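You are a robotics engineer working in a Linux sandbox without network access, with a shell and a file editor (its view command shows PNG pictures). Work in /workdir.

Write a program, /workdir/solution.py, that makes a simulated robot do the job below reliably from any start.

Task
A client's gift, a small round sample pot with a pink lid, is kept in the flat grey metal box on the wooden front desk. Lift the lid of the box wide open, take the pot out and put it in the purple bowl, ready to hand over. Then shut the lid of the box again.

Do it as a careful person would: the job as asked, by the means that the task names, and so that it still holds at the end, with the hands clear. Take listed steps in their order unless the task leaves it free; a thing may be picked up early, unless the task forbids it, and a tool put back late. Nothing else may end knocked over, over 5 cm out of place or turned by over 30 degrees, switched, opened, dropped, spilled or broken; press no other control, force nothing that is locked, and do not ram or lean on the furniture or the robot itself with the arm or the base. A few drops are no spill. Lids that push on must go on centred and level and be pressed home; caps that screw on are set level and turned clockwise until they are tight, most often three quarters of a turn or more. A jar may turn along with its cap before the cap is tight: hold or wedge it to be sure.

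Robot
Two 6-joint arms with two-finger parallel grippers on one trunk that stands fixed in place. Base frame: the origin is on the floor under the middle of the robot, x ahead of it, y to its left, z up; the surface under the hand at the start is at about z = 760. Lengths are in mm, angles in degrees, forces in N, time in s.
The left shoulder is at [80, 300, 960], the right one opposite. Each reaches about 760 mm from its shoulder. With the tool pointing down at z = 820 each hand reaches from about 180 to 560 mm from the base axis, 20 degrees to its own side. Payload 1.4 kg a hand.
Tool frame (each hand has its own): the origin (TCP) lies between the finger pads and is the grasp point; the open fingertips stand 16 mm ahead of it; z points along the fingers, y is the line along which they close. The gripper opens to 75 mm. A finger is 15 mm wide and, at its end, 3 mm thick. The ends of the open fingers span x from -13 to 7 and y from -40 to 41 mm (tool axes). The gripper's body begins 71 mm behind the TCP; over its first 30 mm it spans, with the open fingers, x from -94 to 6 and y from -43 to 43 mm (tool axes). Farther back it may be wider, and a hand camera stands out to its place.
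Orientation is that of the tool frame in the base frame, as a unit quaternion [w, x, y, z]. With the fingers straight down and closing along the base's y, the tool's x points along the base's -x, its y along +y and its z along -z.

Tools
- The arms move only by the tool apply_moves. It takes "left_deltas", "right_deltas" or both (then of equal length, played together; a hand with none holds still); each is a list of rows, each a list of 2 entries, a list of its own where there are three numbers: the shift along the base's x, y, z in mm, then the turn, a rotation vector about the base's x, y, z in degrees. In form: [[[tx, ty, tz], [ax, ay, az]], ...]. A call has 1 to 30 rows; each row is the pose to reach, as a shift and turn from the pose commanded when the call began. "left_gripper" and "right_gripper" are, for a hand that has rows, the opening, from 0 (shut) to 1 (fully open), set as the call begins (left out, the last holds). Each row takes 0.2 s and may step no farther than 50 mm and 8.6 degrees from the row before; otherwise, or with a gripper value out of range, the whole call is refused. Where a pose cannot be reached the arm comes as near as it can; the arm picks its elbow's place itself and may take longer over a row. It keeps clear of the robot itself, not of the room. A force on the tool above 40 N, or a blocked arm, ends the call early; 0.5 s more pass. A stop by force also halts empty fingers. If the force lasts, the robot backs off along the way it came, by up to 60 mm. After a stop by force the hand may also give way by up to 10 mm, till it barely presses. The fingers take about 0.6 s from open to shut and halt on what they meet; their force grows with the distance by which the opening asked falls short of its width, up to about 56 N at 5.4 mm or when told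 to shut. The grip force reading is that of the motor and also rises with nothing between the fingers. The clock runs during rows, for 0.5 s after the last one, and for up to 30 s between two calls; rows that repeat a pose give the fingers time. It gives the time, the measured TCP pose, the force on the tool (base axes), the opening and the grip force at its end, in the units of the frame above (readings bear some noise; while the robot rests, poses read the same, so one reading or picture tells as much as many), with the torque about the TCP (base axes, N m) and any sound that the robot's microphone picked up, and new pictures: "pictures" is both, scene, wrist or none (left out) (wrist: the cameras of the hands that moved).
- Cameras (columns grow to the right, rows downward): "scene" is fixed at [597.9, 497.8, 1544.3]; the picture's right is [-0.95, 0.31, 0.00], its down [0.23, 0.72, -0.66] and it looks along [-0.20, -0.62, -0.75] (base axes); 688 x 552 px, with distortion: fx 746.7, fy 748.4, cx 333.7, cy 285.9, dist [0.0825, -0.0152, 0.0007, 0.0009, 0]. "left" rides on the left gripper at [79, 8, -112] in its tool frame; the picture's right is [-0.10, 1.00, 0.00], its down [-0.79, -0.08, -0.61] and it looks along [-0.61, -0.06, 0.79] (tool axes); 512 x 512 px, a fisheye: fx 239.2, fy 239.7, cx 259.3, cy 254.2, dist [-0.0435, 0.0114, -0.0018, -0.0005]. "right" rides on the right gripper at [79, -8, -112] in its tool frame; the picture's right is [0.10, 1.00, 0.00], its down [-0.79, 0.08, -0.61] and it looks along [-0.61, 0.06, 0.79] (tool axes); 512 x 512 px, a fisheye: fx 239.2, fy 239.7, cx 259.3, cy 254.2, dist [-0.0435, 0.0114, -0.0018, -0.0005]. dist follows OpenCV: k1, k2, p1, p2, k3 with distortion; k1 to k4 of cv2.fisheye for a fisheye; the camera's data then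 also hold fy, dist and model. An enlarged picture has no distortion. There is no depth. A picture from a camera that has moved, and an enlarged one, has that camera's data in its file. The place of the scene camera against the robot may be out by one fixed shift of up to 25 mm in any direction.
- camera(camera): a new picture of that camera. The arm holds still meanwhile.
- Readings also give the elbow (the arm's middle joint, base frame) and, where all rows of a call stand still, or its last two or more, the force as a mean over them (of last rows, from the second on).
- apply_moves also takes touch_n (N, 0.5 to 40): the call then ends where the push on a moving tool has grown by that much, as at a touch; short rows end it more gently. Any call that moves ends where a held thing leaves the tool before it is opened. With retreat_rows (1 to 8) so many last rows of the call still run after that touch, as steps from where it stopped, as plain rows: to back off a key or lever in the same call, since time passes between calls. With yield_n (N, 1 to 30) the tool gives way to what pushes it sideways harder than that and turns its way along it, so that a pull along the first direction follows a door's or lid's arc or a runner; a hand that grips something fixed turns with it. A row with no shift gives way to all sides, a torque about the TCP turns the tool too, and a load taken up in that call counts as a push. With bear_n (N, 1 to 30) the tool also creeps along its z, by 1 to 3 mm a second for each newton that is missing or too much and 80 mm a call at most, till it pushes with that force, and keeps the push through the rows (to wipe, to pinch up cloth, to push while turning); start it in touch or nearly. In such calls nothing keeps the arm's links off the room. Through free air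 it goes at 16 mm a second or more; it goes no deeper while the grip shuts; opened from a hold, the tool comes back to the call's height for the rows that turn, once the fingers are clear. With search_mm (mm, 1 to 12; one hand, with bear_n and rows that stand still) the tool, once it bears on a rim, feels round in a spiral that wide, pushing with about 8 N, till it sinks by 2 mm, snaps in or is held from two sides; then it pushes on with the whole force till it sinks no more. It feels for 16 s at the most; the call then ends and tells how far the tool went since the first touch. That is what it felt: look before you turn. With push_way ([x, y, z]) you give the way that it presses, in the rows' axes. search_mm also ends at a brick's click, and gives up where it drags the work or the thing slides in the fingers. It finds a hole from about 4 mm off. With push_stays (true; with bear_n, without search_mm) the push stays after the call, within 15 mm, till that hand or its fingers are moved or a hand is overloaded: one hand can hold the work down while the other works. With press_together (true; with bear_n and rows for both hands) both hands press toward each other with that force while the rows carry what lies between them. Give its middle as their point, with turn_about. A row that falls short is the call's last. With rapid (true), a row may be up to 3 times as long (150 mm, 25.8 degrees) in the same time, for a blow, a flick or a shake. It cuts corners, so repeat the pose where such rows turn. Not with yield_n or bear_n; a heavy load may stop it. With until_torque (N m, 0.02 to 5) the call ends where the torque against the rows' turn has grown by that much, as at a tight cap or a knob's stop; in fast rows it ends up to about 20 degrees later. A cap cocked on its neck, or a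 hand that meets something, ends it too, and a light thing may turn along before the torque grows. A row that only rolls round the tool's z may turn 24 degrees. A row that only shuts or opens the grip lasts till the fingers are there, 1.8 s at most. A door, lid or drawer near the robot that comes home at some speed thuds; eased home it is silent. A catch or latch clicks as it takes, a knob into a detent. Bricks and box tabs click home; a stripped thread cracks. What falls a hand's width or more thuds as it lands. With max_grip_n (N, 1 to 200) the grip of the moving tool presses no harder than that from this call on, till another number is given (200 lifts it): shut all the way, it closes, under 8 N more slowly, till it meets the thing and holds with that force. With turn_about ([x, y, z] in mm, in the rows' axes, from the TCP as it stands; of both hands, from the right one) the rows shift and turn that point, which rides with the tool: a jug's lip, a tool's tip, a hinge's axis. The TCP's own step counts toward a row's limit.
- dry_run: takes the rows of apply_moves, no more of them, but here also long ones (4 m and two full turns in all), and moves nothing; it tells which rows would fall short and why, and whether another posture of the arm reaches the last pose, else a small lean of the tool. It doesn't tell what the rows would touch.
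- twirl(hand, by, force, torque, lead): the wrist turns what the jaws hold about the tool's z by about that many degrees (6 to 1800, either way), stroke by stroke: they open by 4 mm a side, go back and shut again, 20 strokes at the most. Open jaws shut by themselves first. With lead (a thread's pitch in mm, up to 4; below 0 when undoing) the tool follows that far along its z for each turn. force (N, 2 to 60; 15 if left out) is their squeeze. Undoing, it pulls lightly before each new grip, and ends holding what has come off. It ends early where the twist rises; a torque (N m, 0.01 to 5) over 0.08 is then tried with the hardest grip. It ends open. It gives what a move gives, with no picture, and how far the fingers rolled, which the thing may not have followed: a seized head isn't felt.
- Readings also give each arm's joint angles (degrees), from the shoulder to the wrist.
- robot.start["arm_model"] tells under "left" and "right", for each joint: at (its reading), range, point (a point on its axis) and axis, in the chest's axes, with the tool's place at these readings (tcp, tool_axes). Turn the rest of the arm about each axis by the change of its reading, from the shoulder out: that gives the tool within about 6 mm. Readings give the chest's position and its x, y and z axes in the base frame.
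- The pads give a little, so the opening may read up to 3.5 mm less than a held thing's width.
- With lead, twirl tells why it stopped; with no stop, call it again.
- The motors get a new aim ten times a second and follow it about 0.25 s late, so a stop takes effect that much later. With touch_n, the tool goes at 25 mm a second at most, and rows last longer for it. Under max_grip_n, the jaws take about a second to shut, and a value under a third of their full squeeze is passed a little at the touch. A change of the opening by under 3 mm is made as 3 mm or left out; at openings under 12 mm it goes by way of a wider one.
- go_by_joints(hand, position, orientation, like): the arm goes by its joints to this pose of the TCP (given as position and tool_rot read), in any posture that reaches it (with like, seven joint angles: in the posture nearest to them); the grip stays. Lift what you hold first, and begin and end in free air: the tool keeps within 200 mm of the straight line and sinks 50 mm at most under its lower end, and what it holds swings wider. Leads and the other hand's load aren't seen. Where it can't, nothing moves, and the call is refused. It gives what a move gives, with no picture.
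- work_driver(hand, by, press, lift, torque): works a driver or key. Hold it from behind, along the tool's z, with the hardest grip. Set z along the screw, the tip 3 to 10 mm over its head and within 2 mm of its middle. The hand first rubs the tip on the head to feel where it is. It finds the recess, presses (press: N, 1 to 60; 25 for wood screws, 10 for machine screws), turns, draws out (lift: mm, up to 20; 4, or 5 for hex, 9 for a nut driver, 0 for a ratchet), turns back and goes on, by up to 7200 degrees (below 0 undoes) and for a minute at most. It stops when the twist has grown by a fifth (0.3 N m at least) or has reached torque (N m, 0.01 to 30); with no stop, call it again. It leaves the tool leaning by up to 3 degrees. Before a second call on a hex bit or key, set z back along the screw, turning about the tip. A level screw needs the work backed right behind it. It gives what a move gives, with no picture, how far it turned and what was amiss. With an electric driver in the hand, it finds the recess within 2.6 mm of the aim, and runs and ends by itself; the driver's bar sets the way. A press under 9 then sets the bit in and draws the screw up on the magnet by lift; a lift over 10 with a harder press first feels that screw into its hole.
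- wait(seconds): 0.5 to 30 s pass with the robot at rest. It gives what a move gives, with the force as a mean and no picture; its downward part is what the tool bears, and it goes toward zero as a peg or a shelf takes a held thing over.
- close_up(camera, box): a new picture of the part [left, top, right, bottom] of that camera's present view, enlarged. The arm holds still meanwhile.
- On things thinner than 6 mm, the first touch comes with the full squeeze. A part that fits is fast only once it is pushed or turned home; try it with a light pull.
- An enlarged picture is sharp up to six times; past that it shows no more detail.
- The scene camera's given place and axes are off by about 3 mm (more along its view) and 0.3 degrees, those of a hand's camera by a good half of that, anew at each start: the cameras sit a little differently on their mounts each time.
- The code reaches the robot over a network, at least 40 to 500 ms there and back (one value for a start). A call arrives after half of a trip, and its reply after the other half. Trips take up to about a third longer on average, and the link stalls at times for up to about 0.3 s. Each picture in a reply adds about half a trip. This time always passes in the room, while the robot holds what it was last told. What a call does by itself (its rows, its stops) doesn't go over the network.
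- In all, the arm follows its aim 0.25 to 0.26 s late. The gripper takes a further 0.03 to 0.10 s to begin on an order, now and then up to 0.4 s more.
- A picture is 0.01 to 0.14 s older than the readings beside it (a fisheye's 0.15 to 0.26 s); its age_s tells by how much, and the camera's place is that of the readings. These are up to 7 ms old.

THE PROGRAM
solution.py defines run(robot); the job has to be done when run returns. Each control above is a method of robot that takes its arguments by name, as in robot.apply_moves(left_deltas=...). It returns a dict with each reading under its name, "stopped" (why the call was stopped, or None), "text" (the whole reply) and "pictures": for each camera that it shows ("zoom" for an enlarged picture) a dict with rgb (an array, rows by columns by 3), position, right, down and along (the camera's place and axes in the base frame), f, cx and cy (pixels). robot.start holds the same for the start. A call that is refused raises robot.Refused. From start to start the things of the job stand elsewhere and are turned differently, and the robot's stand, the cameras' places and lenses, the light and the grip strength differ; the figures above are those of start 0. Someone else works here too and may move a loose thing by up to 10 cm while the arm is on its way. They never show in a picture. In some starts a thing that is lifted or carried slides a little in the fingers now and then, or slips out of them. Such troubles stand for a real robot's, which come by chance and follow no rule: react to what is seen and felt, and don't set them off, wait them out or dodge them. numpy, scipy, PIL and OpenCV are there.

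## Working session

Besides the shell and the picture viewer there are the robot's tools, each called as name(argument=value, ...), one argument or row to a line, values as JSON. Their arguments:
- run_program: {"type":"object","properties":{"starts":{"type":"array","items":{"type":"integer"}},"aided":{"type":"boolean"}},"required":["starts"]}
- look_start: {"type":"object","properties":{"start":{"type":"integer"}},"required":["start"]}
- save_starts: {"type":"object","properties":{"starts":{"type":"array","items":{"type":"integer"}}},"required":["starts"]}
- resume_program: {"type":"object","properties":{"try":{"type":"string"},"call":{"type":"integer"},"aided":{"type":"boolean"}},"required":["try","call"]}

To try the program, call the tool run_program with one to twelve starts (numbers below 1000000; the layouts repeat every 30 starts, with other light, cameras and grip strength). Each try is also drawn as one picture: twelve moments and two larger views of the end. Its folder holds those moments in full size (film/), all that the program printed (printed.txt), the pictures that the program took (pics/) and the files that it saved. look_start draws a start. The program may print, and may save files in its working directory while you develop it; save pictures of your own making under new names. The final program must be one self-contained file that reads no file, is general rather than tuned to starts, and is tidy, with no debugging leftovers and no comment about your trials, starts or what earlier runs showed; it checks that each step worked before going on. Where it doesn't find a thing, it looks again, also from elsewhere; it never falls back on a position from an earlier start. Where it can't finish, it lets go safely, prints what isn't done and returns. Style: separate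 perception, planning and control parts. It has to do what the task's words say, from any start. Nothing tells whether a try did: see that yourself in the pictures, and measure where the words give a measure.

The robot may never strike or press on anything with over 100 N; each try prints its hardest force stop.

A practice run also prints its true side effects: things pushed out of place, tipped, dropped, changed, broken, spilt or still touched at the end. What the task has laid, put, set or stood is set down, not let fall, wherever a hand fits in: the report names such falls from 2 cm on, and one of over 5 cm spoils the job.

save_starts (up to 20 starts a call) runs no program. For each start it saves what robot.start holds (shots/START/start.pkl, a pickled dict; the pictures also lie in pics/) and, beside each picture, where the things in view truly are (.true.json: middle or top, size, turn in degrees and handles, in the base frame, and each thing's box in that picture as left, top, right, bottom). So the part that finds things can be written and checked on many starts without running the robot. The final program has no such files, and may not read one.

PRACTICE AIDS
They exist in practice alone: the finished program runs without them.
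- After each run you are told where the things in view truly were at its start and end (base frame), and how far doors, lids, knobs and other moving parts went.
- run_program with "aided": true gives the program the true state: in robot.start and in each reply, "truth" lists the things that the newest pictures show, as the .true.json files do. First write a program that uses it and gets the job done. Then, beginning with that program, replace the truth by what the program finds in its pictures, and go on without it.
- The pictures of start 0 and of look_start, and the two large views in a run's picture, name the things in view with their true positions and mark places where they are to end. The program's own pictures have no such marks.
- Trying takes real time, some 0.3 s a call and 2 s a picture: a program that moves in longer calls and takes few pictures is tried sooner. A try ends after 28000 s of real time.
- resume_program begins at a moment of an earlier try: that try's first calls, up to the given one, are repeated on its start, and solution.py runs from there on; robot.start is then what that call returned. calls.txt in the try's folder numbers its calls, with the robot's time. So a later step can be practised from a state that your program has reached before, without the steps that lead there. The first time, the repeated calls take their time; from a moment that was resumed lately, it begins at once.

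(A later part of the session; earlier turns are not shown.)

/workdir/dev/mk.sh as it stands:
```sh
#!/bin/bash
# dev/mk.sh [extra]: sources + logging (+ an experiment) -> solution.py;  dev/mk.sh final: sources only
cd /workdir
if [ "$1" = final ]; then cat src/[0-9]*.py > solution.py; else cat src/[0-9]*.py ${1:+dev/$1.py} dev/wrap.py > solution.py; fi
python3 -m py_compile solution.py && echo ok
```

run_program(
  starts=[20,21,22,23,24,25,26,27,28,29],
)

```text
start 20: the program ran to its end; ended at 249 s after 193 calls; force stops 0; side effects: none; picture: runs/037_start20/film.png
truly, at the start (base frame, mm): cash box lid middle [478.0, 171.0, 836.0], turned to -0.0 degrees (shut 0.0, open 105.0); mask bowl middle [512.0, -46.0, 788.0], turned -11.0 degrees; gift card middle [370.0, -260.0, 760.0], turned -100.0 degrees; tube of hand cream middle [470.0, 400.0, 825.0], turned -100.0 degrees; body tape measure middle [366.0, 400.0, 768.0], turned -180.0 degrees; cash box middle [480.0, 171.0, 786.0], turned -90.0 degrees; receipt printer feed button middle [599.0, -275.0, 891.0], slid to -0.0 (shut 0.0, open 2.0); card reader middle [484.0, 138.0, 804.0], turned 180.0 degrees; aroma diffuser power switch middle [575.0, -496.0, 786.0], turned to -7.0 degrees (shut -7.0, open 7.0); receipt printer middle [670.0, -230.0, 824.0], turned -90.0 degrees; receipt printer paper lid middle [695.0, -230.0, 879.0], turned to -0.0 degrees (shut 0.0, open 95.0); aroma diffuser lid middle [653.0, -470.0, 879.0], turned to -0.0 degrees (shut 0.0, open 100.0); aroma diffuser middle [646.0, -470.0, 815.0], turned -90.0 degrees; dust cloth middle [412.0, 598.0, 763.0], its own corners [[322.0, 710.0, 763.0], [299.0, 514.0, 764.0], [496.0, 490.0, 764.0], [519.0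, 686.0, 764.0]], 100% lying open; tissue box middle [720.0, 370.0, 796.0], turned -88.0 degrees; tube of foot balm middle [683.0, -289.0, 1225.0], turned -85.0 degrees
truly, at the end (base frame, mm): cash box lid middle [478.0, 173.0, 836.0], turned to -0.0 degrees (shut 0.0, open 105.0); sample pot of cream middle [455.0, -39.0, 773.0], turned 169.0 degrees; mask bowl middle [457.0, -38.0, 788.0], turned -15.0 degrees; tube of hand cream middle [470.0, 400.0, 825.0], turned -100.0 degrees; receipt printer feed button middle [599.0, -275.0, 891.0], slid to -0.0 (shut 0.0, open 2.0); body tape measure middle [366.0, 400.0, 768.0], turned -180.0 degrees; gift card middle [370.0, -260.0, 760.0], turned -100.0 degrees; cash box middle [481.0, 173.0, 786.0], turned -90.0 degrees; receipt printer paper lid middle [695.0, -230.0, 879.0], turned to -0.0 degrees (shut 0.0, open 95.0); aroma diffuser lid middle [653.0, -470.0, 879.0], turned to -0.0 degrees (shut 0.0, open 100.0); receipt printer middle [670.0, -230.0, 824.0], turned -90.0 degrees; aroma diffuser power switch middle [575.0, -496.0, 786.0], turned to -7.0 degrees (shut -7.0, open 7.0); dust cloth middle [412.0, 598.0, 763.0], its own corners [[322.0, 710.0, 763.0], [299.0, 514.0, 764.0], [496.0, 490.0, 764.0], [519.0, 686.0, 764.0]], 100% lying open; tube of foot balm middle [683.0, -289.0, 1225.0], turned -85.0 degrees; jar of sugar scrub middle [698.0, 317.0, 1185.0], turned -74.0 degrees; tube of foot balm middle [682.0, -357.0, 1225.0], turned -94.0 degrees
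truly, parts that move: cash box lid turns from 0 (shut) to 105 (open) degrees: -0 at the start, -0 to 105 on the way, -0 at the end; receipt printer feed button slides from 0 (shut) to 2 (open) mm: -0 at the start, -0 to -0 on the way, -0 at the end; aroma diffuser power switch turns from -7 (shut) to 7 (open) degrees: -7 at the start, -7 to -7 on the way, -7 at the end; receipt printer paper lid turns from 0 (shut) to 95 (open) degrees: -0 at the start, -0 to -0 on the way, -0 at the end; aroma diffuser lid turns from 0 (shut) to 100 (open) degrees: -0 at the start, -0 to -0 on the way, -0 at the end; front desk right top drawer slides from 0 (shut) to 343 (open) mm: 0 at the start, 0 to 0 on the way, 0 at the end; front desk left top drawer slides from 0 (shut) to 343 (open) mm: 0 at the start, 0 to 0 on the way, 0 at the end; card reader five key slides from 0 (shut) to 2 (open) mm: -0 at the start, -0 to -0 on the way, -0 at the end

start 21: the program ran to its end; ended at 278 s after 194 calls; force stops 0; side effects: none; picture: runs/037_start21/film.png
truly, at the start (base frame, mm): cash box lid middle [478.0, 71.0, 836.0], turned to -0.0 degrees (shut 0.0, open 105.0); mask bowl middle [477.0, -273.0, 788.0], turned 73.0 degrees; tube of hand cream middle [470.0, 300.0, 825.0], turned -100.0 degrees; body tape measure middle [366.0, 300.0, 768.0], turned -180.0 degrees; gift card middle [370.0, -360.0, 760.0], turned -100.0 degrees; receipt printer feed button middle [599.0, -375.0, 891.0], slid to -0.0 (shut 0.0, open 2.0); dust cloth middle [412.0, 498.0, 763.0], its own corners [[322.0, 610.0, 763.0], [299.0, 414.0, 764.0], [496.0, 390.0, 764.0], [519.0, 586.0, 764.0]], 100% lying open; cash box middle [480.0, 71.0, 786.0], turned -90.0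 degrees; receipt printer middle [670.0, -330.0, 824.0], turned -90.0 degrees; receipt printer paper lid middle [695.0, -330.0, 879.0], turned to -0.0 degrees (shut 0.0, open 95.0); card reader middle [484.0, 38.0, 804.0], turned 180.0 degrees; tissue box middle [720.0, 270.0, 796.0], turned -88.0 degrees; aroma diffuser power switch middle [575.0, -596.0, 786.0], turned to -7.0 degrees (shut -7.0, open 7.0); aroma diffuser lid middle [653.0, -570.0, 879.0], turned to -0.0 degrees (shut 0.0, open 100.0); aroma diffuser middle [646.0, -570.0, 815.0], turned -90.0 degrees; jar of sugar scrub middle [698.0, 217.0, 1185.0], turned -74.0 degrees
truly, at the end (base frame, mm): cash box lid middle [478.0, 74.0, 836.0], turned to -0.0 degrees (shut 0.0, open 105.0); sample pot of cream middle [475.0, -274.0, 773.0], turned 144.0 degrees; mask bowl middle [477.0, -273.0, 788.0], turned 73.0 degrees; tube of hand cream middle [470.0, 300.0, 825.0], turned -100.0 degrees; body tape measure middle [366.0, 300.0, 768.0], turned -180.0 degrees; gift card middle [370.0, -360.0, 760.0], turned -100.0 degrees; receipt printer feed button middle [599.0, -375.0, 891.0], slid to -0.0 (shut 0.0, open 2.0); dust cloth middle [412.0, 498.0, 763.0], its own corners [[322.0, 610.0, 763.0], [299.0, 414.0, 764.0], [496.0, 390.0, 764.0], [519.0, 586.0, 764.0]], 100% lying open; receipt printer paper lid middle [695.0, -330.0, 879.0], turned to -0.0 degrees (shut 0.0, open 95.0); receipt printer middle [670.0, -330.0, 824.0], turned -90.0 degrees; cash box middle [480.0, 74.0, 786.0], turned -91.0 degrees; jar of night cream middle [696.0, 298.0, 1185.0], turned -75.0 degrees; jar of night cream middle [697.0, 378.0, 1185.0], turned -83.0 degrees; lid of the jar of night cream middle [696.0, 298.0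, 1208.0], turned -75.0 degrees; jar of sugar scrub middle [698.0, 217.0, 1185.0], turned -74.0 degrees; lid of the jar of night cream middle [697.0, 378.0, 1208.0], turned -83.0 degrees
truly, parts that move: cash box lid turns from 0 (shut) to 105 (open) degrees: -0 at the start, -0 to 105 on the way, -0 at the end; receipt printer feed button slides from 0 (shut) to 2 (open) mm: -0 at the start, -0 to -0 on the way, -0 at the end; receipt printer paper lid turns from 0 (shut) to 95 (open) degrees: -0 at the start, -0 to -0 on the way, -0 at the end; aroma diffuser power switch turns from -7 (shut) to 7 (open) degrees: -7 at the start, -7 to -7 on the way, -7 at the end; aroma diffuser lid turns from 0 (shut) to 100 (open) degrees: -0 at the start, -0 to -0 on the way, -0 at the end; front desk right top drawer slides from 0 (shut) to 343 (open) mm: 0 at the start, 0 to 0 on the way, 0 at the end; front desk left top drawer slides from 0 (shut) to 343 (open) mm: 0 at the start, 0 to 0 on the way, 0 at the end; card reader five key slides from 0 (shut) to 2 (open) mm: -0 at the start, -0 to -0 on the way, -0 at the end

start 22: the program ran to its end; ended at 247 s after 181 calls; force stops 0; side effects: none; picture: runs/037_start22/film.png
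truly, at the start (base frame, mm): cash box lid middle [478.0, 121.0, 836.0], turned to -0.0 degrees (shut 0.0, open 105.0); mask bowl middle [415.0, -159.0, 788.0], turned -73.0 degrees; tube of hand cream middle [470.0, 350.0, 825.0], turned -100.0 degrees; gift card middle [370.0, -310.0, 760.0], turned -100.0 degrees; body tape measure middle [366.0, 350.0, 768.0], turned -180.0 degrees; receipt printer feed button middle [599.0, -325.0, 891.0], slid to -0.0 (shut 0.0, open 2.0); cash box middle [480.0, 121.0, 786.0], turned -90.0 degrees; card reader middle [484.0, 88.0, 804.0], turned 180.0 degrees; dust cloth middle [412.0, 548.0, 763.0], its own corners [[322.0, 660.0, 763.0], [299.0, 464.0, 764.0], [496.0, 440.0, 764.0], [519.0, 636.0, 764.0]], 100% lying open; receipt printer middle [670.0, -280.0, 824.0], turned -90.0 degrees; receipt printer paper lid middle [695.0, -280.0, 879.0], turned to -0.0 degrees (shut 0.0, open 95.0); aroma diffuser power switch middle [575.0, -546.0, 786.0], turned to -7.0 degrees (shut -7.0, open 7.0); tissue box middle [720.0, 320.0, 796.0], turned -88.0 degrees; aroma diffuser lid middle [653.0, -520.0, 879.0], turned to -0.0 degrees (shut 0.0, open 100.0); aroma diffuser middle [646.0, -520.0, 815.0], turned -90.0 degrees; jar of sugar scrub middle [697.0, 186.0, 1185.0], turned -78.0 degrees
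truly, at the end (base frame, mm): cash box lid middle [478.0, 125.0, 836.0], turned to -0.0 degrees (shut 0.0, open 105.0); sample pot of cream middle [405.0, -164.0, 773.0], turned 88.0 degrees; mask bowl middle [415.0, -159.0, 788.0], turned -73.0 degrees; tube of hand cream middle [470.0, 350.0, 825.0], turned -100.0 degrees; body tape measure middle [366.0, 350.0, 768.0], turned -180.0 degrees; gift card middle [370.0, -310.0, 760.0], turned -100.0 degrees; receipt printer feed button middle [599.0, -325.0, 891.0], slid to -0.0 (shut 0.0, open 2.0); cash box middle [480.0, 125.0, 786.0], turned -91.0 degrees; dust cloth middle [412.0, 548.0, 763.0], its own corners [[322.0, 660.0, 763.0], [299.0, 464.0, 764.0], [496.0, 440.0, 764.0], [519.0, 636.0, 764.0]], 100% lying open; receipt printer paper lid middle [695.0, -280.0, 879.0], turned to -0.0 degrees (shut 0.0, open 95.0); receipt printer middle [670.0, -280.0, 824.0], turned -90.0 degrees; jar of night cream middle [696.0, 348.0, 1185.0], turned -75.0 degrees; aroma diffuser lid middle [653.0, -520.0, 879.0], turned to -0.0 degrees (shut 0.0, open 100.0); jar of sugar scrub middle [698.0, 267.0, 1185.0], turned -74.0 degrees; tube of foot balm middle [683.0, -339.0, 1225.0], turned -85.0 degrees; aroma diffuser power switch middle [575.0, -546.0, 786.0], turned to -7.0 degrees (shut -7.0, open 7.0)
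truly, parts that move: cash box lid turns from 0 (shut) to 105 (open) degrees: -0 at the start, -0 to 105 on the way, -0 at the end; receipt printer feed button slides from 0 (shut) to 2 (open) mm: -0 at the start, -0 to -0 on the way, -0 at the end; receipt printer paper lid turns from 0 (shut) to 95 (open) degrees: -0 at the start, -0 to -0 on the way, -0 at the end; aroma diffuser power switch turns from -7 (shut) to 7 (open) degrees: -7 at the start, -7 to -7 on the way, -7 at the end; aroma diffuser lid turns from 0 (shut) to 100 (open) degrees: -0 at the start, -0 to -0 on the way, -0 at the end; front desk right top drawer slides from 0 (shut) to 343 (open) mm: 0 at the start, 0 to 0 on the way, 0 at the end; front desk left top drawer slides from 0 (shut) to 343 (open) mm: 0 at the start, 0 to 0 on the way, 0 at the end; card reader enter key slides from 0 (shut) to 2 (open) mm: -0 at the start, -0 to -0 on the way, -0 at the end
Trouble: the pot slipped out of the fingers

start 23: the program ran to its end; ended at 306 s after 208 calls; force stops 0; side effects: none; picture: runs/037_start23/film.png
truly, at the start (base frame, mm): cash box lid middle [578.0, 171.0, 836.0], turned to -0.0 degrees (shut 0.0, open 105.0); mask bowl middle [589.0, -41.0, 788.0], turned -160.0 degrees; gift card middle [470.0, -260.0, 760.0], turned -100.0 degrees; body tape measure middle [466.0, 400.0, 768.0], turned -180.0 degrees; tube of hand cream middle [570.0, 400.0, 825.0], turned -100.0 degrees; cash box middle [580.0, 171.0, 786.0], turned -90.0 degrees; card reader middle [584.0, 138.0, 804.0], turned 180.0 degrees; receipt printer feed button middle [699.0, -275.0, 891.0], slid to -0.0 (shut 0.0, open 2.0); front desk right top drawer middle [540.0, -400.0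, 621.0], slid to 0.0 (shut 0.0, open 343.0); dust cloth middle [512.0, 598.0, 763.0], its own corners [[422.0, 710.0, 763.0], [399.0, 514.0, 764.0], [596.0, 490.0, 764.0], [619.0, 686.0, 764.0]], 100% lying open; aroma diffuser power switch middle [675.0, -496.0, 786.0], turned to -7.0 degrees (shut -7.0, open 7.0); receipt printer middle [770.0, -230.0, 824.0], turned -90.0 degrees; front desk left top drawer middle [540.0, 540.0, 621.0], slid to 0.0 (shut 0.0, open 343.0); aroma diffuser lid middle [753.0, -470.0, 879.0], turned to -0.0 degrees (shut 0.0, open 100.0); aroma diffuser middle [746.0, -470.0, 815.0], turned -90.0 degrees; receipt printer paper lid middle [795.0, -230.0, 879.0], turned to -0.0 degrees (shut 0.0, open 95.0)
truly, at the end (base frame, mm): cash box lid middle [578.0, 174.0, 836.0], turned to -0.0 degrees (shut 0.0, open 105.0); sample pot of cream middle [586.0, -42.0, 773.0], turned 164.0 degrees; mask bowl middle [589.0, -41.0, 788.0], turned -160.0 degrees; body tape measure middle [466.0, 400.0, 768.0], turned -180.0 degrees; gift card middle [470.0, -260.0, 760.0], turned -100.0 degrees; tube of hand cream middle [570.0, 400.0, 825.0], turned -100.0 degrees; cash box middle [581.0, 174.0, 786.0], turned -91.0 degrees; dust cloth middle [512.0, 598.0, 763.0], its own corners [[422.0, 710.0, 763.0], [399.0, 514.0, 764.0], [596.0, 490.0, 764.0], [619.0, 686.0, 764.0]], 100% lying open; aroma diffuser power switch middle [675.0, -496.0, 786.0], turned to -7.0 degrees (shut -7.0, open 7.0); front desk right top drawer middle [540.0, -400.0, 621.0], slid to 0.0 (shut 0.0, open 343.0); aroma diffuser lid middle [753.0, -470.0, 879.0], turned to -0.0 degrees (shut 0.0, open 100.0); receipt printer middle [770.0, -230.0, 824.0], turned -90.0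 degrees; receipt printer paper lid middle [795.0, -230.0, 879.0], turned to -0.0 degrees (shut 0.0, open 95.0)
truly, parts that move: cash box lid turns from 0 (shut) to 105 (open) degrees: -0 at the start, -0 to 105 on the way, -0 at the end; receipt printer feed button slides from 0 (shut) to 2 (open) mm: -0 at the start, -0 to -0 on the way, -0 at the end; front desk right top drawer slides from 0 (shut) to 343 (open) mm: 0 at the start, 0 to 0 on the way, 0 at the end; aroma diffuser power switch turns from -7 (shut) to 7 (open) degrees: -7 at the start, -7 to -7 on the way, -7 at the end; front desk left top drawer slides from 0 (shut) to 343 (open) mm: 0 at the start, 0 to 0 on the way, 0 at the end; aroma diffuser lid turns from 0 (shut) to 100 (open) degrees: -0 at the start, -0 to -0 on the way, -0 at the end; receipt printer paper lid turns from 0 (shut) to 95 (open) degrees: -0 at the start, -0 to -0 on the way, -0 at the end; card reader enter key slides from 0 (shut) to 2 (open) mm: -0 at the start, -0 to -0 on the way, -0 at the end
Trouble: the fingertip missed the ledge

start 24: the program ran to its end; ended at 304 s after 224 calls; force stops 0; side effects: none; picture: runs/037_start24/film.png
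truly, at the start (base frame, mm): cash box lid middle [578.0, 71.0, 836.0], turned to -0.0 degrees (shut 0.0, open 105.0); mask bowl middle [482.0, -161.0, 788.0], turned -118.0 degrees; body tape measure middle [466.0, 300.0, 768.0], turned -180.0 degrees; gift card middle [470.0, -360.0, 760.0], turned -100.0 degrees; tube of hand cream middle [570.0, 300.0, 825.0], turned -100.0 degrees; dust cloth middle [512.0, 498.0, 763.0], its own corners [[422.0, 610.0, 763.0], [399.0, 414.0, 764.0], [596.0, 390.0, 764.0], [619.0, 586.0, 764.0]], 100% lying open; receipt printer feed button middle [699.0, -375.0, 891.0], slid to -0.0 (shut 0.0, open 2.0); cash box middle [580.0, 71.0, 786.0], turned -90.0 degrees; front desk left top drawer middle [540.0, 440.0, 621.0], slid to 0.0 (shut 0.0, open 343.0); front desk right top drawer middle [540.0, -500.0, 621.0], slid to 0.0 (shut 0.0, open 343.0); receipt printer middle [770.0, -330.0, 824.0], turned -90.0 degrees; receipt printer paper lid middle [795.0, -330.0, 879.0], turned to -0.0 degrees (shut 0.0, open 95.0); aroma diffuser power switch middle [675.0, -596.0, 786.0], turned to -7.0 degrees (shut -7.0, open 7.0); tissue box middle [820.0, 270.0, 796.0], turned -88.0 degrees; aroma diffuser lid middle [753.0, -570.0, 879.0], turned to -0.0 degrees (shut 0.0, open 100.0); aroma diffuser middle [746.0, -570.0, 815.0], turned -90.0 degrees
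truly, at the end (base frame, mm): cash box lid middle [578.0, 73.0, 836.0], turned to -0.0 degrees (shut 0.0, open 105.0); sample pot of cream middle [479.0, -163.0, 773.0], turned 154.0 degrees; mask bowl middle [482.0, -161.0, 788.0], turned -118.0 degrees; body tape measure middle [466.0, 300.0, 768.0], turned -180.0 degrees; gift card middle [470.0, -360.0, 760.0], turned -100.0 degrees; tube of hand cream middle [570.0, 300.0, 825.0], turned -100.0 degrees; dust cloth middle [512.0, 498.0, 763.0], its own corners [[422.0, 610.0, 763.0], [399.0, 414.0, 764.0], [596.0, 390.0, 764.0], [619.0, 586.0, 764.0]], 100% lying open; receipt printer feed button middle [699.0, -375.0, 891.0], slid to -0.0 (shut 0.0, open 2.0); cash box middle [580.0, 73.0, 786.0], turned -90.0 degrees; front desk left top drawer middle [540.0, 440.0, 621.0], slid to 0.0 (shut 0.0, open 343.0); receipt printer middle [770.0, -330.0, 824.0], turned -90.0 degrees; receipt printer paper lid middle [795.0, -330.0, 879.0], turned to -0.0 degrees (shut 0.0, open 95.0)
truly, parts that move: cash box lid turns from 0 (shut) to 105 (open) degrees: -0 at the start, -0 to 105 on the way, -0 at the end; receipt printer feed button slides from 0 (shut) to 2 (open) mm: -0 at the start, -0 to -0 on the way, -0 at the end; front desk left top drawer slides from 0 (shut) to 343 (open) mm: 0 at the start, 0 to 0 on the way, 0 at the end; front desk right top drawer slides from 0 (shut) to 343 (open) mm: 0 at the start, 0 to 0 on the way, 0 at the end; receipt printer paper lid turns from 0 (shut) to 95 (open) degrees: -0 at the start, -0 to -0 on the way, -0 at the end; aroma diffuser power switch turns from -7 (shut) to 7 (open) degrees: -7 at the start, -7 to -7 on the way, -7 at the end; aroma diffuser lid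 turns from 0 (shut) to 100 (open) degrees: -0 at the start, -0 to -0 on the way, -0 at the end; card reader enter key slides from 0 (shut) to 2 (open) mm: -0 at the start, -0 to -0 on the way, -0 at the end
Trouble: the fingers missed the pot

start 25: the program ran to its end; ended at 255 s after 191 calls; force stops 0; side effects: none; picture: runs/037_start25/film.png
truly, at the start (base frame, mm): cash box lid middle [528.0, 171.0, 836.0], turned to -0.0 degrees (shut 0.0, open 105.0); mask bowl middle [545.0, -185.0, 788.0], turned 107.0 degrees; gift card middle [420.0, -260.0, 760.0], turned -100.0 degrees; body tape measure middle [416.0, 400.0, 768.0], turned -180.0 degrees; cash box middle [530.0, 171.0, 786.0], turned -90.0 degrees; card reader middle [534.0, 138.0, 804.0], turned 180.0 degrees; receipt printer feed button middle [649.0, -275.0, 891.0], slid to -0.0 (shut 0.0, open 2.0); front desk right top drawer middle [490.0, -400.0, 621.0], slid to 0.0 (shut 0.0, open 343.0); aroma diffuser power switch middle [625.0, -496.0, 786.0], turned to -7.0 degrees (shut -7.0, open 7.0); dust cloth middle [462.0, 598.0, 763.0], its own corners [[372.0, 710.0, 763.0], [349.0, 514.0, 764.0], [546.0, 490.0, 764.0], [569.0, 686.0, 764.0]], 100% lying open; receipt printer middle [720.0, -230.0, 824.0], turned -90.0 degrees; aroma diffuser lid middle [703.0, -470.0, 879.0], turned to -0.0 degrees (shut 0.0, open 100.0); aroma diffuser middle [696.0, -470.0, 815.0], turned -90.0 degrees; receipt printer paper lid middle [745.0, -230.0, 879.0], turned to -0.0 degrees (shut 0.0, open 95.0); tissue box middle [770.0, 370.0, 796.0], turned -88.0 degrees
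truly, at the end (base frame, mm): cash box lid middle [529.0, 173.0, 836.0], turned to -0.0 degrees (shut 0.0, open 105.0); sample pot of cream middle [541.0, -185.0, 773.0], turned 147.0 degrees; mask bowl middle [545.0, -185.0, 788.0], turned 107.0 degrees; tube of hand cream middle [520.0, 400.0, 825.0], turned -100.0 degrees; body tape measure middle [416.0, 400.0, 768.0], turned -180.0 degrees; gift card middle [420.0, -260.0, 760.0], turned -100.0 degrees; receipt printer feed button middle [649.0, -275.0, 891.0], slid to -0.0 (shut 0.0, open 2.0); cash box middle [531.0, 173.0, 786.0], turned -90.0 degrees; dust cloth middle [462.0, 598.0, 763.0], its own corners [[372.0, 710.0, 763.0], [349.0, 514.0, 764.0], [546.0, 490.0, 764.0], [569.0, 686.0, 764.0]], 100% lying open; aroma diffuser power switch middle [625.0, -496.0, 786.0], turned to -7.0 degrees (shut -7.0, open 7.0); aroma diffuser lid middle [703.0, -470.0, 879.0], turned to -0.0 degrees (shut 0.0, open 100.0); receipt printer paper lid middle [745.0, -230.0, 879.0], turned to -0.0 degrees (shut 0.0, open 95.0); receipt printer middle [720.0, -230.0, 824.0], turned -90.0 degrees; jar of sugar scrub middle [748.0, 317.0, 1185.0], turned -74.0 degrees; jar of night cream middle [746.0, 398.0, 1185.0], turned -75.0 degrees; front desk right top drawer middle [490.0, -400.0, 621.0], slid to 0.0 (shut 0.0, open 343.0)
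truly, parts that move: cash box lid turns from 0 (shut) to 105 (open) degrees: -0 at the start, -0 to 105 on the way, -0 at the end; receipt printer feed button slides from 0 (shut) to 2 (open) mm: -0 at the start, -0 to -0 on the way, -0 at the end; front desk right top drawer slides from 0 (shut) to 343 (open) mm: 0 at the start, 0 to 0 on the way, 0 at the end; aroma diffuser power switch turns from -7 (shut) to 7 (open) degrees: -7 at the start, -7 to -7 on the way, -7 at the end; aroma diffuser lid turns from 0 (shut) to 100 (open) degrees: -0 at the start, -0 to -0 on the way, -0 at the end; receipt printer paper lid turns from 0 (shut) to 95 (open) degrees: -0 at the start, -0 to -0 on the way, -0 at the end; front desk right second drawer slides from 0 (shut) to 343 (open) mm: 0 at the start, 0 to 0 on the way, 0 at the end; front desk left top drawer slides from 0 (shut) to 343 (open) mm: 0 at the start, 0 to 0 on the way, 0 at the end

start 26: the program ran to its end; ended at 281 s after 197 calls; force stops 0; side effects: none; picture: runs/037_start26/film.png
truly, at the start (base frame, mm): cash box lid middle [578.0, 171.0, 836.0], turned to -0.0 degrees (shut 0.0, open 105.0); mask bowl middle [505.0, -93.0, 788.0], turned -76.0 degrees; gift card middle [470.0, -260.0, 760.0], turned -100.0 degrees; body tape measure middle [466.0, 400.0, 768.0], turned -180.0 degrees; tube of hand cream middle [570.0, 400.0, 825.0], turned -100.0 degrees; cash box middle [580.0, 171.0, 786.0], turned -90.0 degrees; card reader middle [584.0, 138.0, 804.0], turned 180.0 degrees; receipt printer feed button middle [699.0, -275.0, 891.0], slid to -0.0 (shut 0.0, open 2.0); front desk right top drawer middle [540.0, -400.0, 621.0], slid to 0.0 (shut 0.0, open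 343.0); dust cloth middle [512.0, 598.0, 763.0], its own corners [[422.0, 710.0, 763.0], [399.0, 514.0, 764.0], [596.0, 490.0, 764.0], [619.0, 686.0, 764.0]], 100% lying open; aroma diffuser power switch middle [675.0, -496.0, 786.0], turned to -7.0 degrees (shut -7.0, open 7.0); front desk left top drawer middle [540.0, 540.0, 621.0], slid to 0.0 (shut 0.0, open 343.0); receipt printer middle [770.0, -230.0, 824.0], turned -90.0 degrees; aroma diffuser lid middle [753.0, -470.0, 879.0], turned to -0.0 degrees (shut 0.0, open 100.0); aroma diffuser middle [746.0, -470.0, 815.0], turned -90.0 degrees; receipt printer paper lid middle [795.0, -230.0, 879.0], turned to -0.0 degrees (shut 0.0, open 95.0)
truly, at the end (base frame, mm): cash box lid middle [579.0, 173.0, 836.0], turned to -0.0 degrees (shut 0.0, open 105.0); sample pot of cream middle [495.0, -97.0, 773.0], turned 143.0 degrees; mask bowl middle [503.0, -95.0, 788.0], turned -77.0 degrees; gift card middle [470.0, -260.0, 760.0], turned -100.0 degrees; body tape measure middle [466.0, 400.0, 768.0], turned -180.0 degrees; tube of hand cream middle [570.0, 400.0, 825.0], turned -100.0 degrees; cash box middle [581.0, 173.0, 786.0], turned -90.0 degrees; receipt printer feed button middle [699.0, -275.0, 891.0], slid to -0.0 (shut 0.0, open 2.0); dust cloth middle [512.0, 598.0, 763.0], its own corners [[422.0, 710.0, 763.0], [399.0, 514.0, 764.0], [596.0, 490.0, 764.0], [619.0, 686.0, 764.0]], 100% lying open; aroma diffuser power switch middle [675.0, -496.0, 786.0], turned to -7.0 degrees (shut -7.0, open 7.0); front desk right top drawer middle [540.0, -400.0, 621.0], slid to 0.0 (shut 0.0, open 343.0); aroma diffuser lid middle [753.0, -470.0, 879.0], turned to -0.0 degrees (shut 0.0, open 100.0); receipt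 printer middle [770.0, -230.0, 824.0], turned -90.0 degrees; receipt printer paper lid middle [795.0, -230.0, 879.0], turned to -0.0 degrees (shut 0.0, open 95.0); jar of sugar scrub middle [798.0, 317.0, 1185.0], turned -74.0 degrees
truly, parts that move: cash box lid turns from 0 (shut) to 105 (open) degrees: -0 at the start, -0 to 105 on the way, -0 at the end; receipt printer feed button slides from 0 (shut) to 2 (open) mm: -0 at the start, -0 to -0 on the way, -0 at the end; front desk right top drawer slides from 0 (shut) to 343 (open) mm: 0 at the start, 0 to 0 on the way, 0 at the end; aroma diffuser power switch turns from -7 (shut) to 7 (open) degrees: -7 at the start, -7 to -7 on the way, -7 at the end; front desk left top drawer slides from 0 (shut) to 343 (open) mm: 0 at the start, 0 to 0 on the way, 0 at the end; aroma diffuser lid turns from 0 (shut) to 100 (open) degrees: -0 at the start, -0 to -0 on the way, -0 at the end; receipt printer paper lid turns from 0 (shut) to 95 (open) degrees: -0 at the start, -0 to -0 on the way, -0 at the end; card reader enter key slides from 0 (shut) to 2 (open) mm: -0 at the start, -0 to -0 on the way, -0 at the end

start 27: the program ran to its end; ended at 256 s after 186 calls; force stops 0; side effects: none; picture: runs/037_start27/film.png
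truly, at the start (base frame, mm): cash box lid middle [528.0, 71.0, 836.0], turned to -0.0 degrees (shut 0.0, open 105.0); mask bowl middle [487.0, -200.0, 788.0], turned -156.0 degrees; body tape measure middle [416.0, 300.0, 768.0], turned -180.0 degrees; gift card middle [420.0, -360.0, 760.0], turned -100.0 degrees; tube of hand cream middle [520.0, 300.0, 825.0], turned -100.0 degrees; dust cloth middle [462.0, 498.0, 763.0], its own corners [[372.0, 610.0, 763.0], [349.0, 414.0, 764.0], [546.0, 390.0, 764.0], [569.0, 586.0, 764.0]], 100% lying open; receipt printer feed button middle [649.0, -375.0, 891.0], slid to -0.0 (shut 0.0, open 2.0); cash box middle [530.0, 71.0, 786.0], turned -90.0 degrees; card reader middle [534.0, 38.0, 804.0], turned 180.0 degrees; receipt printer middle [720.0, -330.0, 824.0], turned -90.0 degrees; front desk right top drawer middle [490.0, -500.0, 621.0], slid to 0.0 (shut 0.0, open 343.0); receipt printer paper lid middle [745.0, -330.0, 879.0], turned to -0.0 degrees (shut 0.0, open 95.0); aroma diffuser power switch middle [625.0, -596.0, 786.0], turned to -7.0 degrees (shut -7.0, open 7.0); tissue box middle [770.0, 270.0, 796.0], turned -88.0 degrees; aroma diffuser lid middle [703.0, -570.0, 879.0], turned to -0.0 degrees (shut 0.0, open 100.0); aroma diffuser middle [696.0, -570.0, 815.0], turned -90.0 degrees
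truly, at the end (base frame, mm): cash box lid middle [528.0, 74.0, 836.0], turned to -0.0 degrees (shut 0.0, open 105.0); sample pot of cream middle [484.0, -202.0, 773.0], turned 153.0 degrees; mask bowl middle [487.0, -200.0, 788.0], turned -156.0 degrees; tube of hand cream middle [520.0, 300.0, 825.0], turned -100.0 degrees; body tape measure middle [416.0, 300.0, 768.0], turned -180.0 degrees; gift card middle [420.0, -360.0, 760.0], turned -100.0 degrees; dust cloth middle [462.0, 498.0, 763.0], its own corners [[372.0, 610.0, 763.0], [349.0, 414.0, 764.0], [546.0, 390.0, 764.0], [569.0, 586.0, 764.0]], 100% lying open; receipt printer feed button middle [649.0, -375.0, 891.0], slid to -0.0 (shut 0.0, open 2.0); cash box middle [530.0, 74.0, 786.0], turned -91.0 degrees; receipt printer paper lid middle [745.0, -330.0, 879.0], turned to -0.0 degrees (shut 0.0, open 95.0); receipt printer middle [720.0, -330.0, 824.0], turned -90.0 degrees; jar of night cream middle [746.0, 298.0, 1185.0], turned -75.0 degrees; jar of night cream middle [747.0, 378.0, 1185.0], turned -83.0 degrees; front desk left top drawer middle [490.0, 440.0, 621.0], slid to 0.0 (shut 0.0, open 343.0); lid of the jar of night cream middle [746.0, 298.0, 1208.0], turned -75.0 degrees; tube of sun cream middle [732.0, -256.0, 1225.0], turned -92.0 degrees
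truly, parts that move: cash box lid turns from 0 (shut) to 105 (open) degrees: -0 at the start, -0 to 105 on the way, -0 at the end; receipt printer feed button slides from 0 (shut) to 2 (open) mm: -0 at the start, -0 to -0 on the way, -0 at the end; front desk right top drawer slides from 0 (shut) to 343 (open) mm: 0 at the start, 0 to 0 on the way, 0 at the end; receipt printer paper lid turns from 0 (shut) to 95 (open) degrees: -0 at the start, -0 to -0 on the way, -0 at the end; aroma diffuser power switch turns from -7 (shut) to 7 (open) degrees: -7 at the start, -7 to -7 on the way, -7 at the end; aroma diffuser lid turns from 0 (shut) to 100 (open) degrees: -0 at the start, -0 to -0 on the way, -0 at the end; front desk left top drawer slides from 0 (shut) to 343 (open) mm: 0 at the start, 0 to 0 on the way, 0 at the end; card reader five key slides from 0 (shut) to 2 (open) mm: -0 at the start, -0 to -0 on the way, -0 at the end

start 28: the program ran to its end; ended at 299 s after 190 calls; force stops 0; side effects: none; picture: runs/037_start28/film.png
truly, at the start (base frame, mm): cash box lid middle [528.0, 71.0, 836.0], turned to -0.0 degrees (shut 0.0, open 105.0); mask bowl middle [522.0, -187.0, 788.0], turned 137.0 degrees; body tape measure middle [416.0, 300.0, 768.0], turned -180.0 degrees; gift card middle [420.0, -360.0, 760.0], turned -100.0 degrees; tube of hand cream middle [520.0, 300.0, 825.0], turned -100.0 degrees; dust cloth middle [462.0, 498.0, 763.0], its own corners [[372.0, 610.0, 763.0], [349.0, 414.0, 764.0], [546.0, 390.0, 764.0], [569.0, 586.0, 764.0]], 100% lying open; receipt printer feed button middle [649.0, -375.0, 891.0], slid to -0.0 (shut 0.0, open 2.0); cash box middle [530.0, 71.0, 786.0], turned -90.0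 degrees; front desk left top drawer middle [490.0, 440.0, 621.0], slid to 0.0 (shut 0.0, open 343.0); card reader middle [534.0, 38.0, 804.0], turned 180.0 degrees; receipt printer middle [720.0, -330.0, 824.0], turned -90.0 degrees; receipt printer paper lid middle [745.0, -330.0, 879.0], turned to -0.0 degrees (shut 0.0, open 95.0); aroma diffuser power switch middle [625.0, -596.0, 786.0], turned to -7.0 degrees (shut -7.0, open 7.0); tissue box middle [770.0, 270.0, 796.0], turned -88.0 degrees; aroma diffuser lid middle [703.0, -570.0, 879.0], turned to -0.0 degrees (shut 0.0, open 100.0); aroma diffuser middle [696.0, -570.0, 815.0], turned -90.0 degrees
truly, at the end (base frame, mm): cash box lid middle [528.0, 72.0, 836.0], turned to -0.0 degrees (shut 0.0, open 105.0); sample pot of cream middle [518.0, -191.0, 773.0], turned 158.0 degrees; mask bowl middle [522.0, -187.0, 788.0], turned 137.0 degrees; tube of hand cream middle [520.0, 300.0, 825.0], turned -100.0 degrees; body tape measure middle [416.0, 300.0, 768.0], turned -180.0 degrees; gift card middle [420.0, -360.0, 760.0], turned -100.0 degrees; receipt printer feed button middle [649.0, -375.0, 891.0], slid to -0.0 (shut 0.0, open 2.0); dust cloth middle [462.0, 498.0, 763.0], its own corners [[372.0, 610.0, 763.0], [349.0, 414.0, 764.0], [546.0, 390.0, 764.0], [569.0, 586.0, 764.0]], 100% lying open; cash box middle [530.0, 72.0, 786.0], turned -90.0 degrees; receipt printer paper lid middle [745.0, -330.0, 879.0], turned to -0.0 degrees (shut 0.0, open 95.0); receipt printer middle [720.0, -330.0, 824.0], turned -90.0 degrees; tube of sun cream middle [732.0, -256.0, 1225.0], turned -92.0 degrees; jar of night cream middle [746.0, 298.0, 1185.0], turned -75.0 degrees; jar of night cream middle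 [747.0, 378.0, 1185.0], turned -83.0 degrees; front desk left top drawer middle [490.0, 440.0, 621.0], slid to 0.0 (shut 0.0, open 343.0); tube of foot balm middle [733.0, -389.0, 1225.0], turned -85.0 degrees
truly, parts that move: cash box lid turns from 0 (shut) to 105 (open) degrees: -0 at the start, -0 to 105 on the way, -0 at the end; receipt printer feed button slides from 0 (shut) to 2 (open) mm: -0 at the start, -0 to -0 on the way, -0 at the end; front desk left top drawer slides from 0 (shut) to 343 (open) mm: 0 at the start, 0 to 0 on the way, 0 at the end; receipt printer paper lid turns from 0 (shut) to 95 (open) degrees: -0 at the start, -0 to -0 on the way, -0 at the end; aroma diffuser power switch turns from -7 (shut) to 7 (open) degrees: -7 at the start, -7 to -7 on the way, -7 at the end; aroma diffuser lid turns from 0 (shut) to 100 (open) degrees: -0 at the start, -0 to -0 on the way, -0 at the end; front desk right top drawer slides from 0 (shut) to 343 (open) mm: 0 at the start, 0 to 0 on the way, 0 at the end; card reader five key slides from 0 (shut) to 2 (open) mm: -0 at the start, -0 to -0 on the way, -0 at the end

start 29: the program ran to its end; ended at 241 s after 192 calls; force stops 0; side effects: none; picture: runs/037_start29/film.png
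truly, at the start (base frame, mm): cash box lid middle [528.0, 121.0, 836.0], turned to -0.0 degrees (shut 0.0, open 105.0); mask bowl middle [481.0, -153.0, 788.0], turned -64.0 degrees; gift card middle [420.0, -310.0, 760.0], turned -100.0 degrees; body tape measure middle [416.0, 350.0, 768.0], turned -180.0 degrees; tube of hand cream middle [520.0, 350.0, 825.0], turned -100.0 degrees; receipt printer feed button middle [649.0, -325.0, 891.0], slid to -0.0 (shut 0.0, open 2.0); cash box middle [530.0, 121.0, 786.0], turned -90.0 degrees; card reader middle [534.0, 88.0, 804.0], turned 180.0 degrees; dust cloth middle [462.0, 548.0, 763.0], its own corners [[372.0, 660.0, 763.0], [349.0, 464.0, 764.0], [546.0, 440.0, 764.0], [569.0, 636.0, 764.0]], 100% lying open; front desk right top drawer middle [490.0, -450.0, 621.0], slid to 0.0 (shut 0.0, open 343.0); receipt printer middle [720.0, -280.0, 824.0], turned -90.0 degrees; front desk left top drawer middle [490.0, 490.0, 621.0], slid to 0.0 (shut 0.0, open 343.0); aroma diffuser power switch middle [625.0, -546.0, 786.0], turned to -7.0 degrees (shut -7.0, open 7.0); receipt printer paper lid middle [745.0, -280.0, 879.0], turned to -0.0 degrees (shut 0.0, open 95.0); aroma diffuser lid middle [703.0, -520.0, 879.0], turned to -0.0 degrees (shut 0.0, open 100.0); aroma diffuser middle [696.0, -520.0, 815.0], turned -90.0 degrees
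truly, at the end (base frame, mm): cash box lid middle [527.0, 124.0, 836.0], turned to -0.0 degrees (shut 0.0, open 105.0); sample pot of cream middle [476.0, -157.0, 773.0], turned 158.0 degrees; mask bowl middle [481.0, -153.0, 788.0], turned -64.0 degrees; body tape measure middle [416.0, 350.0, 768.0], turned -180.0 degrees; gift card middle [420.0, -310.0, 760.0], turned -100.0 degrees; tube of hand cream middle [520.0, 350.0, 825.0], turned -100.0 degrees; receipt printer feed button middle [649.0, -325.0, 891.0], slid to -0.0 (shut 0.0, open 2.0); dust cloth middle [462.0, 548.0, 763.0], its own corners [[372.0, 660.0, 763.0], [349.0, 464.0, 764.0], [546.0, 440.0, 764.0], [569.0, 636.0, 764.0]], 100% lying open; cash box middle [530.0, 124.0, 786.0], turned -91.0 degrees; receipt printer middle [720.0, -280.0, 824.0], turned -90.0 degrees; receipt printer paper lid middle [745.0, -280.0, 879.0], turned to -0.0 degrees (shut 0.0, open 95.0); aroma diffuser power switch middle [625.0, -546.0, 786.0], turned to -7.0 degrees (shut -7.0, open 7.0); aroma diffuser lid middle [703.0, -520.0, 879.0], turned to -0.0 degrees (shut 0.0, open 100.0); front desk right top drawer middle [490.0, -450.0, 621.0], slid to 0.0 (shut 0.0, open 343.0); jar of night cream middle [746.0, 348.0, 1185.0], turned -75.0 degrees; tube of foot balm middle [733.0, -339.0, 1225.0], turned -85.0 degrees
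truly, parts that move: cash box lid turns from 0 (shut) to 105 (open) degrees: -0 at the start, -0 to 105 on the way, -0 at the end; receipt printer feed button slides from 0 (shut) to 2 (open) mm: -0 at the start, -0 to -0 on the way, -0 at the end; front desk right top drawer slides from 0 (shut) to 343 (open) mm: 0 at the start, 0 to 0 on the way, 0 at the end; front desk left top drawer slides from 0 (shut) to 343 (open) mm: 0 at the start, 0 to 0 on the way, 0 at the end; aroma diffuser power switch turns from -7 (shut) to 7 (open) degrees: -7 at the start, -7 to -7 on the way, -7 at the end; receipt printer paper lid turns from 0 (shut) to 95 (open) degrees: -0 at the start, -0 to -0 on the way, -0 at the end; aroma diffuser lid turns from 0 (shut) to 100 (open) degrees: -0 at the start, -0 to -0 on the way, -0 at the end; card reader enter key slides from 0 (shut) to 2 (open) mm: -0 at the start, -0 to -0 on the way, -0 at the end
```

View /workdir/runs/037_start22/film.png

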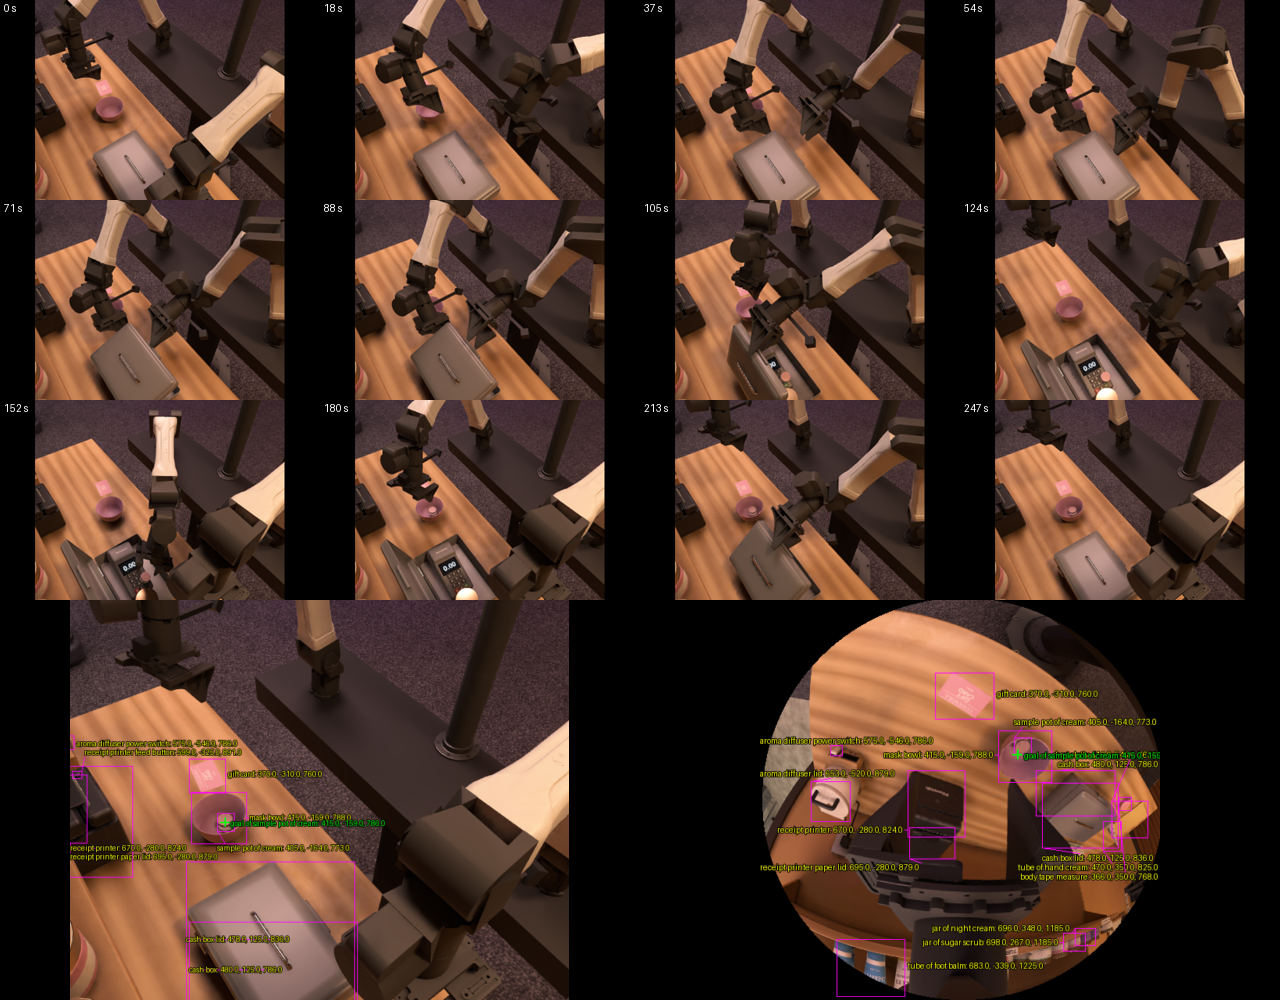

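```bash
cd /workdir/runs/037_start22 && ls . pics | tr '\n' ' ' | cut -c1-1500; echo; sed -n '108,140p' calls.txt | cut -c1-210
```

```text
.: calls.txt film film.png pics printed.txt solution.py  pics: 000_left.json 000_left.png 000_right.json 000_right.png 000_scene.json 000_scene.png 004_left.json 004_left.png 009_left.json 009_left.png 015_right.json 015_right.png 021_right.json 021_right.png 034_left.json 034_left.png 038_left.json 038_left.png 082_left.json 082_left.png 111_left.json 111_left.png 116_left.json 116_left.png 119_left.json 119_left.png 120_zoom.json 120_zoom.png 125_right.json 125_right.png 127_right.json 127_right.png 131_right.json 131_right.png 133_right.json 133_right.png 134_zoom.json 134_zoom.png 139_right.json 139_right.png 140_zoom.json 140_zoom.png 160_right.json 160_right.png 161_zoom.json 161_zoom.png 165_left.json 165_left.png 171_left.json 171_left.png 201_left.json 201_left.png 212_left.json 212_left.png 

108 143.7 s camera
109 145.9 s wait
110 146.0 s camera
111 146.2 s close_up
112 151.6 s apply_moves
113 152.8 s apply_moves
114 154.0 s wait
115 154.1 s camera
116 154.3 s close_up
117 155.8 s apply_moves
118 156.8 s apply_moves
119 157.7 s apply_moves
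120 158.5 s apply_moves
121 161.6 s apply_moves
122 163.7 s apply_moves
123 164.6 s apply_moves
124 168.8 s apply_moves
125 170.2 s apply_moves
126 171.9 s apply_moves
127 173.6 s apply_moves
128 175.5 s apply_moves
129 176.9 s apply_moves
130 178.2 s apply_moves
131 180.0 s apply_moves
132 181.1 s wait
133 181.3 s camera
134 182.2 s close_up
135 184.7 s apply_moves
136 186.4 s apply_moves
137 187.6 s wait
138 187.7 s camera
139 190.5 s apply_moves
140 193.9 s apply_moves
```

```bash
cd /workdir && python3 - <<'EOF'
import cv2,glob,numpy as np
rows=[]
for s in (20,26,23):
    fs=sorted(glob.glob(f'runs/037_start{s}/film/*'))
    print(s,[f.split('/')[-1] for f in fs])
    ims=[cv2.imread(f) for f in fs if f.endswith(('png','jpg'))]
    pick=[ims[i] for i in (0,1,2,8,9,11)]
    rows.append(np.hstack([cv2.resize(i,(300,240)) for i in pick]))
cv2.imwrite('dev/m1.png',np.vstack(rows))
EOF
dev/mk.sh
```

```text
20 ['00_0s.png', '01_25s.png', '02_42s.png', '03_59s.png', '04_75s.png', '05_92s.png', '06_110s.png', '07_134s.png', '08_159s.png', '09_187s.png', '10_224s.png', '11_249s.png']
26 ['00_0s.png', '01_27s.png', '02_46s.png', '03_63s.png', '04_80s.png', '05_97s.png', '06_110s.png', '07_132s.png', '08_173s.png', '09_204s.png', '10_239s.png', '11_281s.png']
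23 ['00_0s.png', '01_24s.png', '02_43s.png', '03_65s.png', '04_82s.png', '05_99s.png', '06_124s.png', '07_153s.png', '08_188s.png', '09_227s.png', '10_270s.png', '11_306s.png']
ok
```

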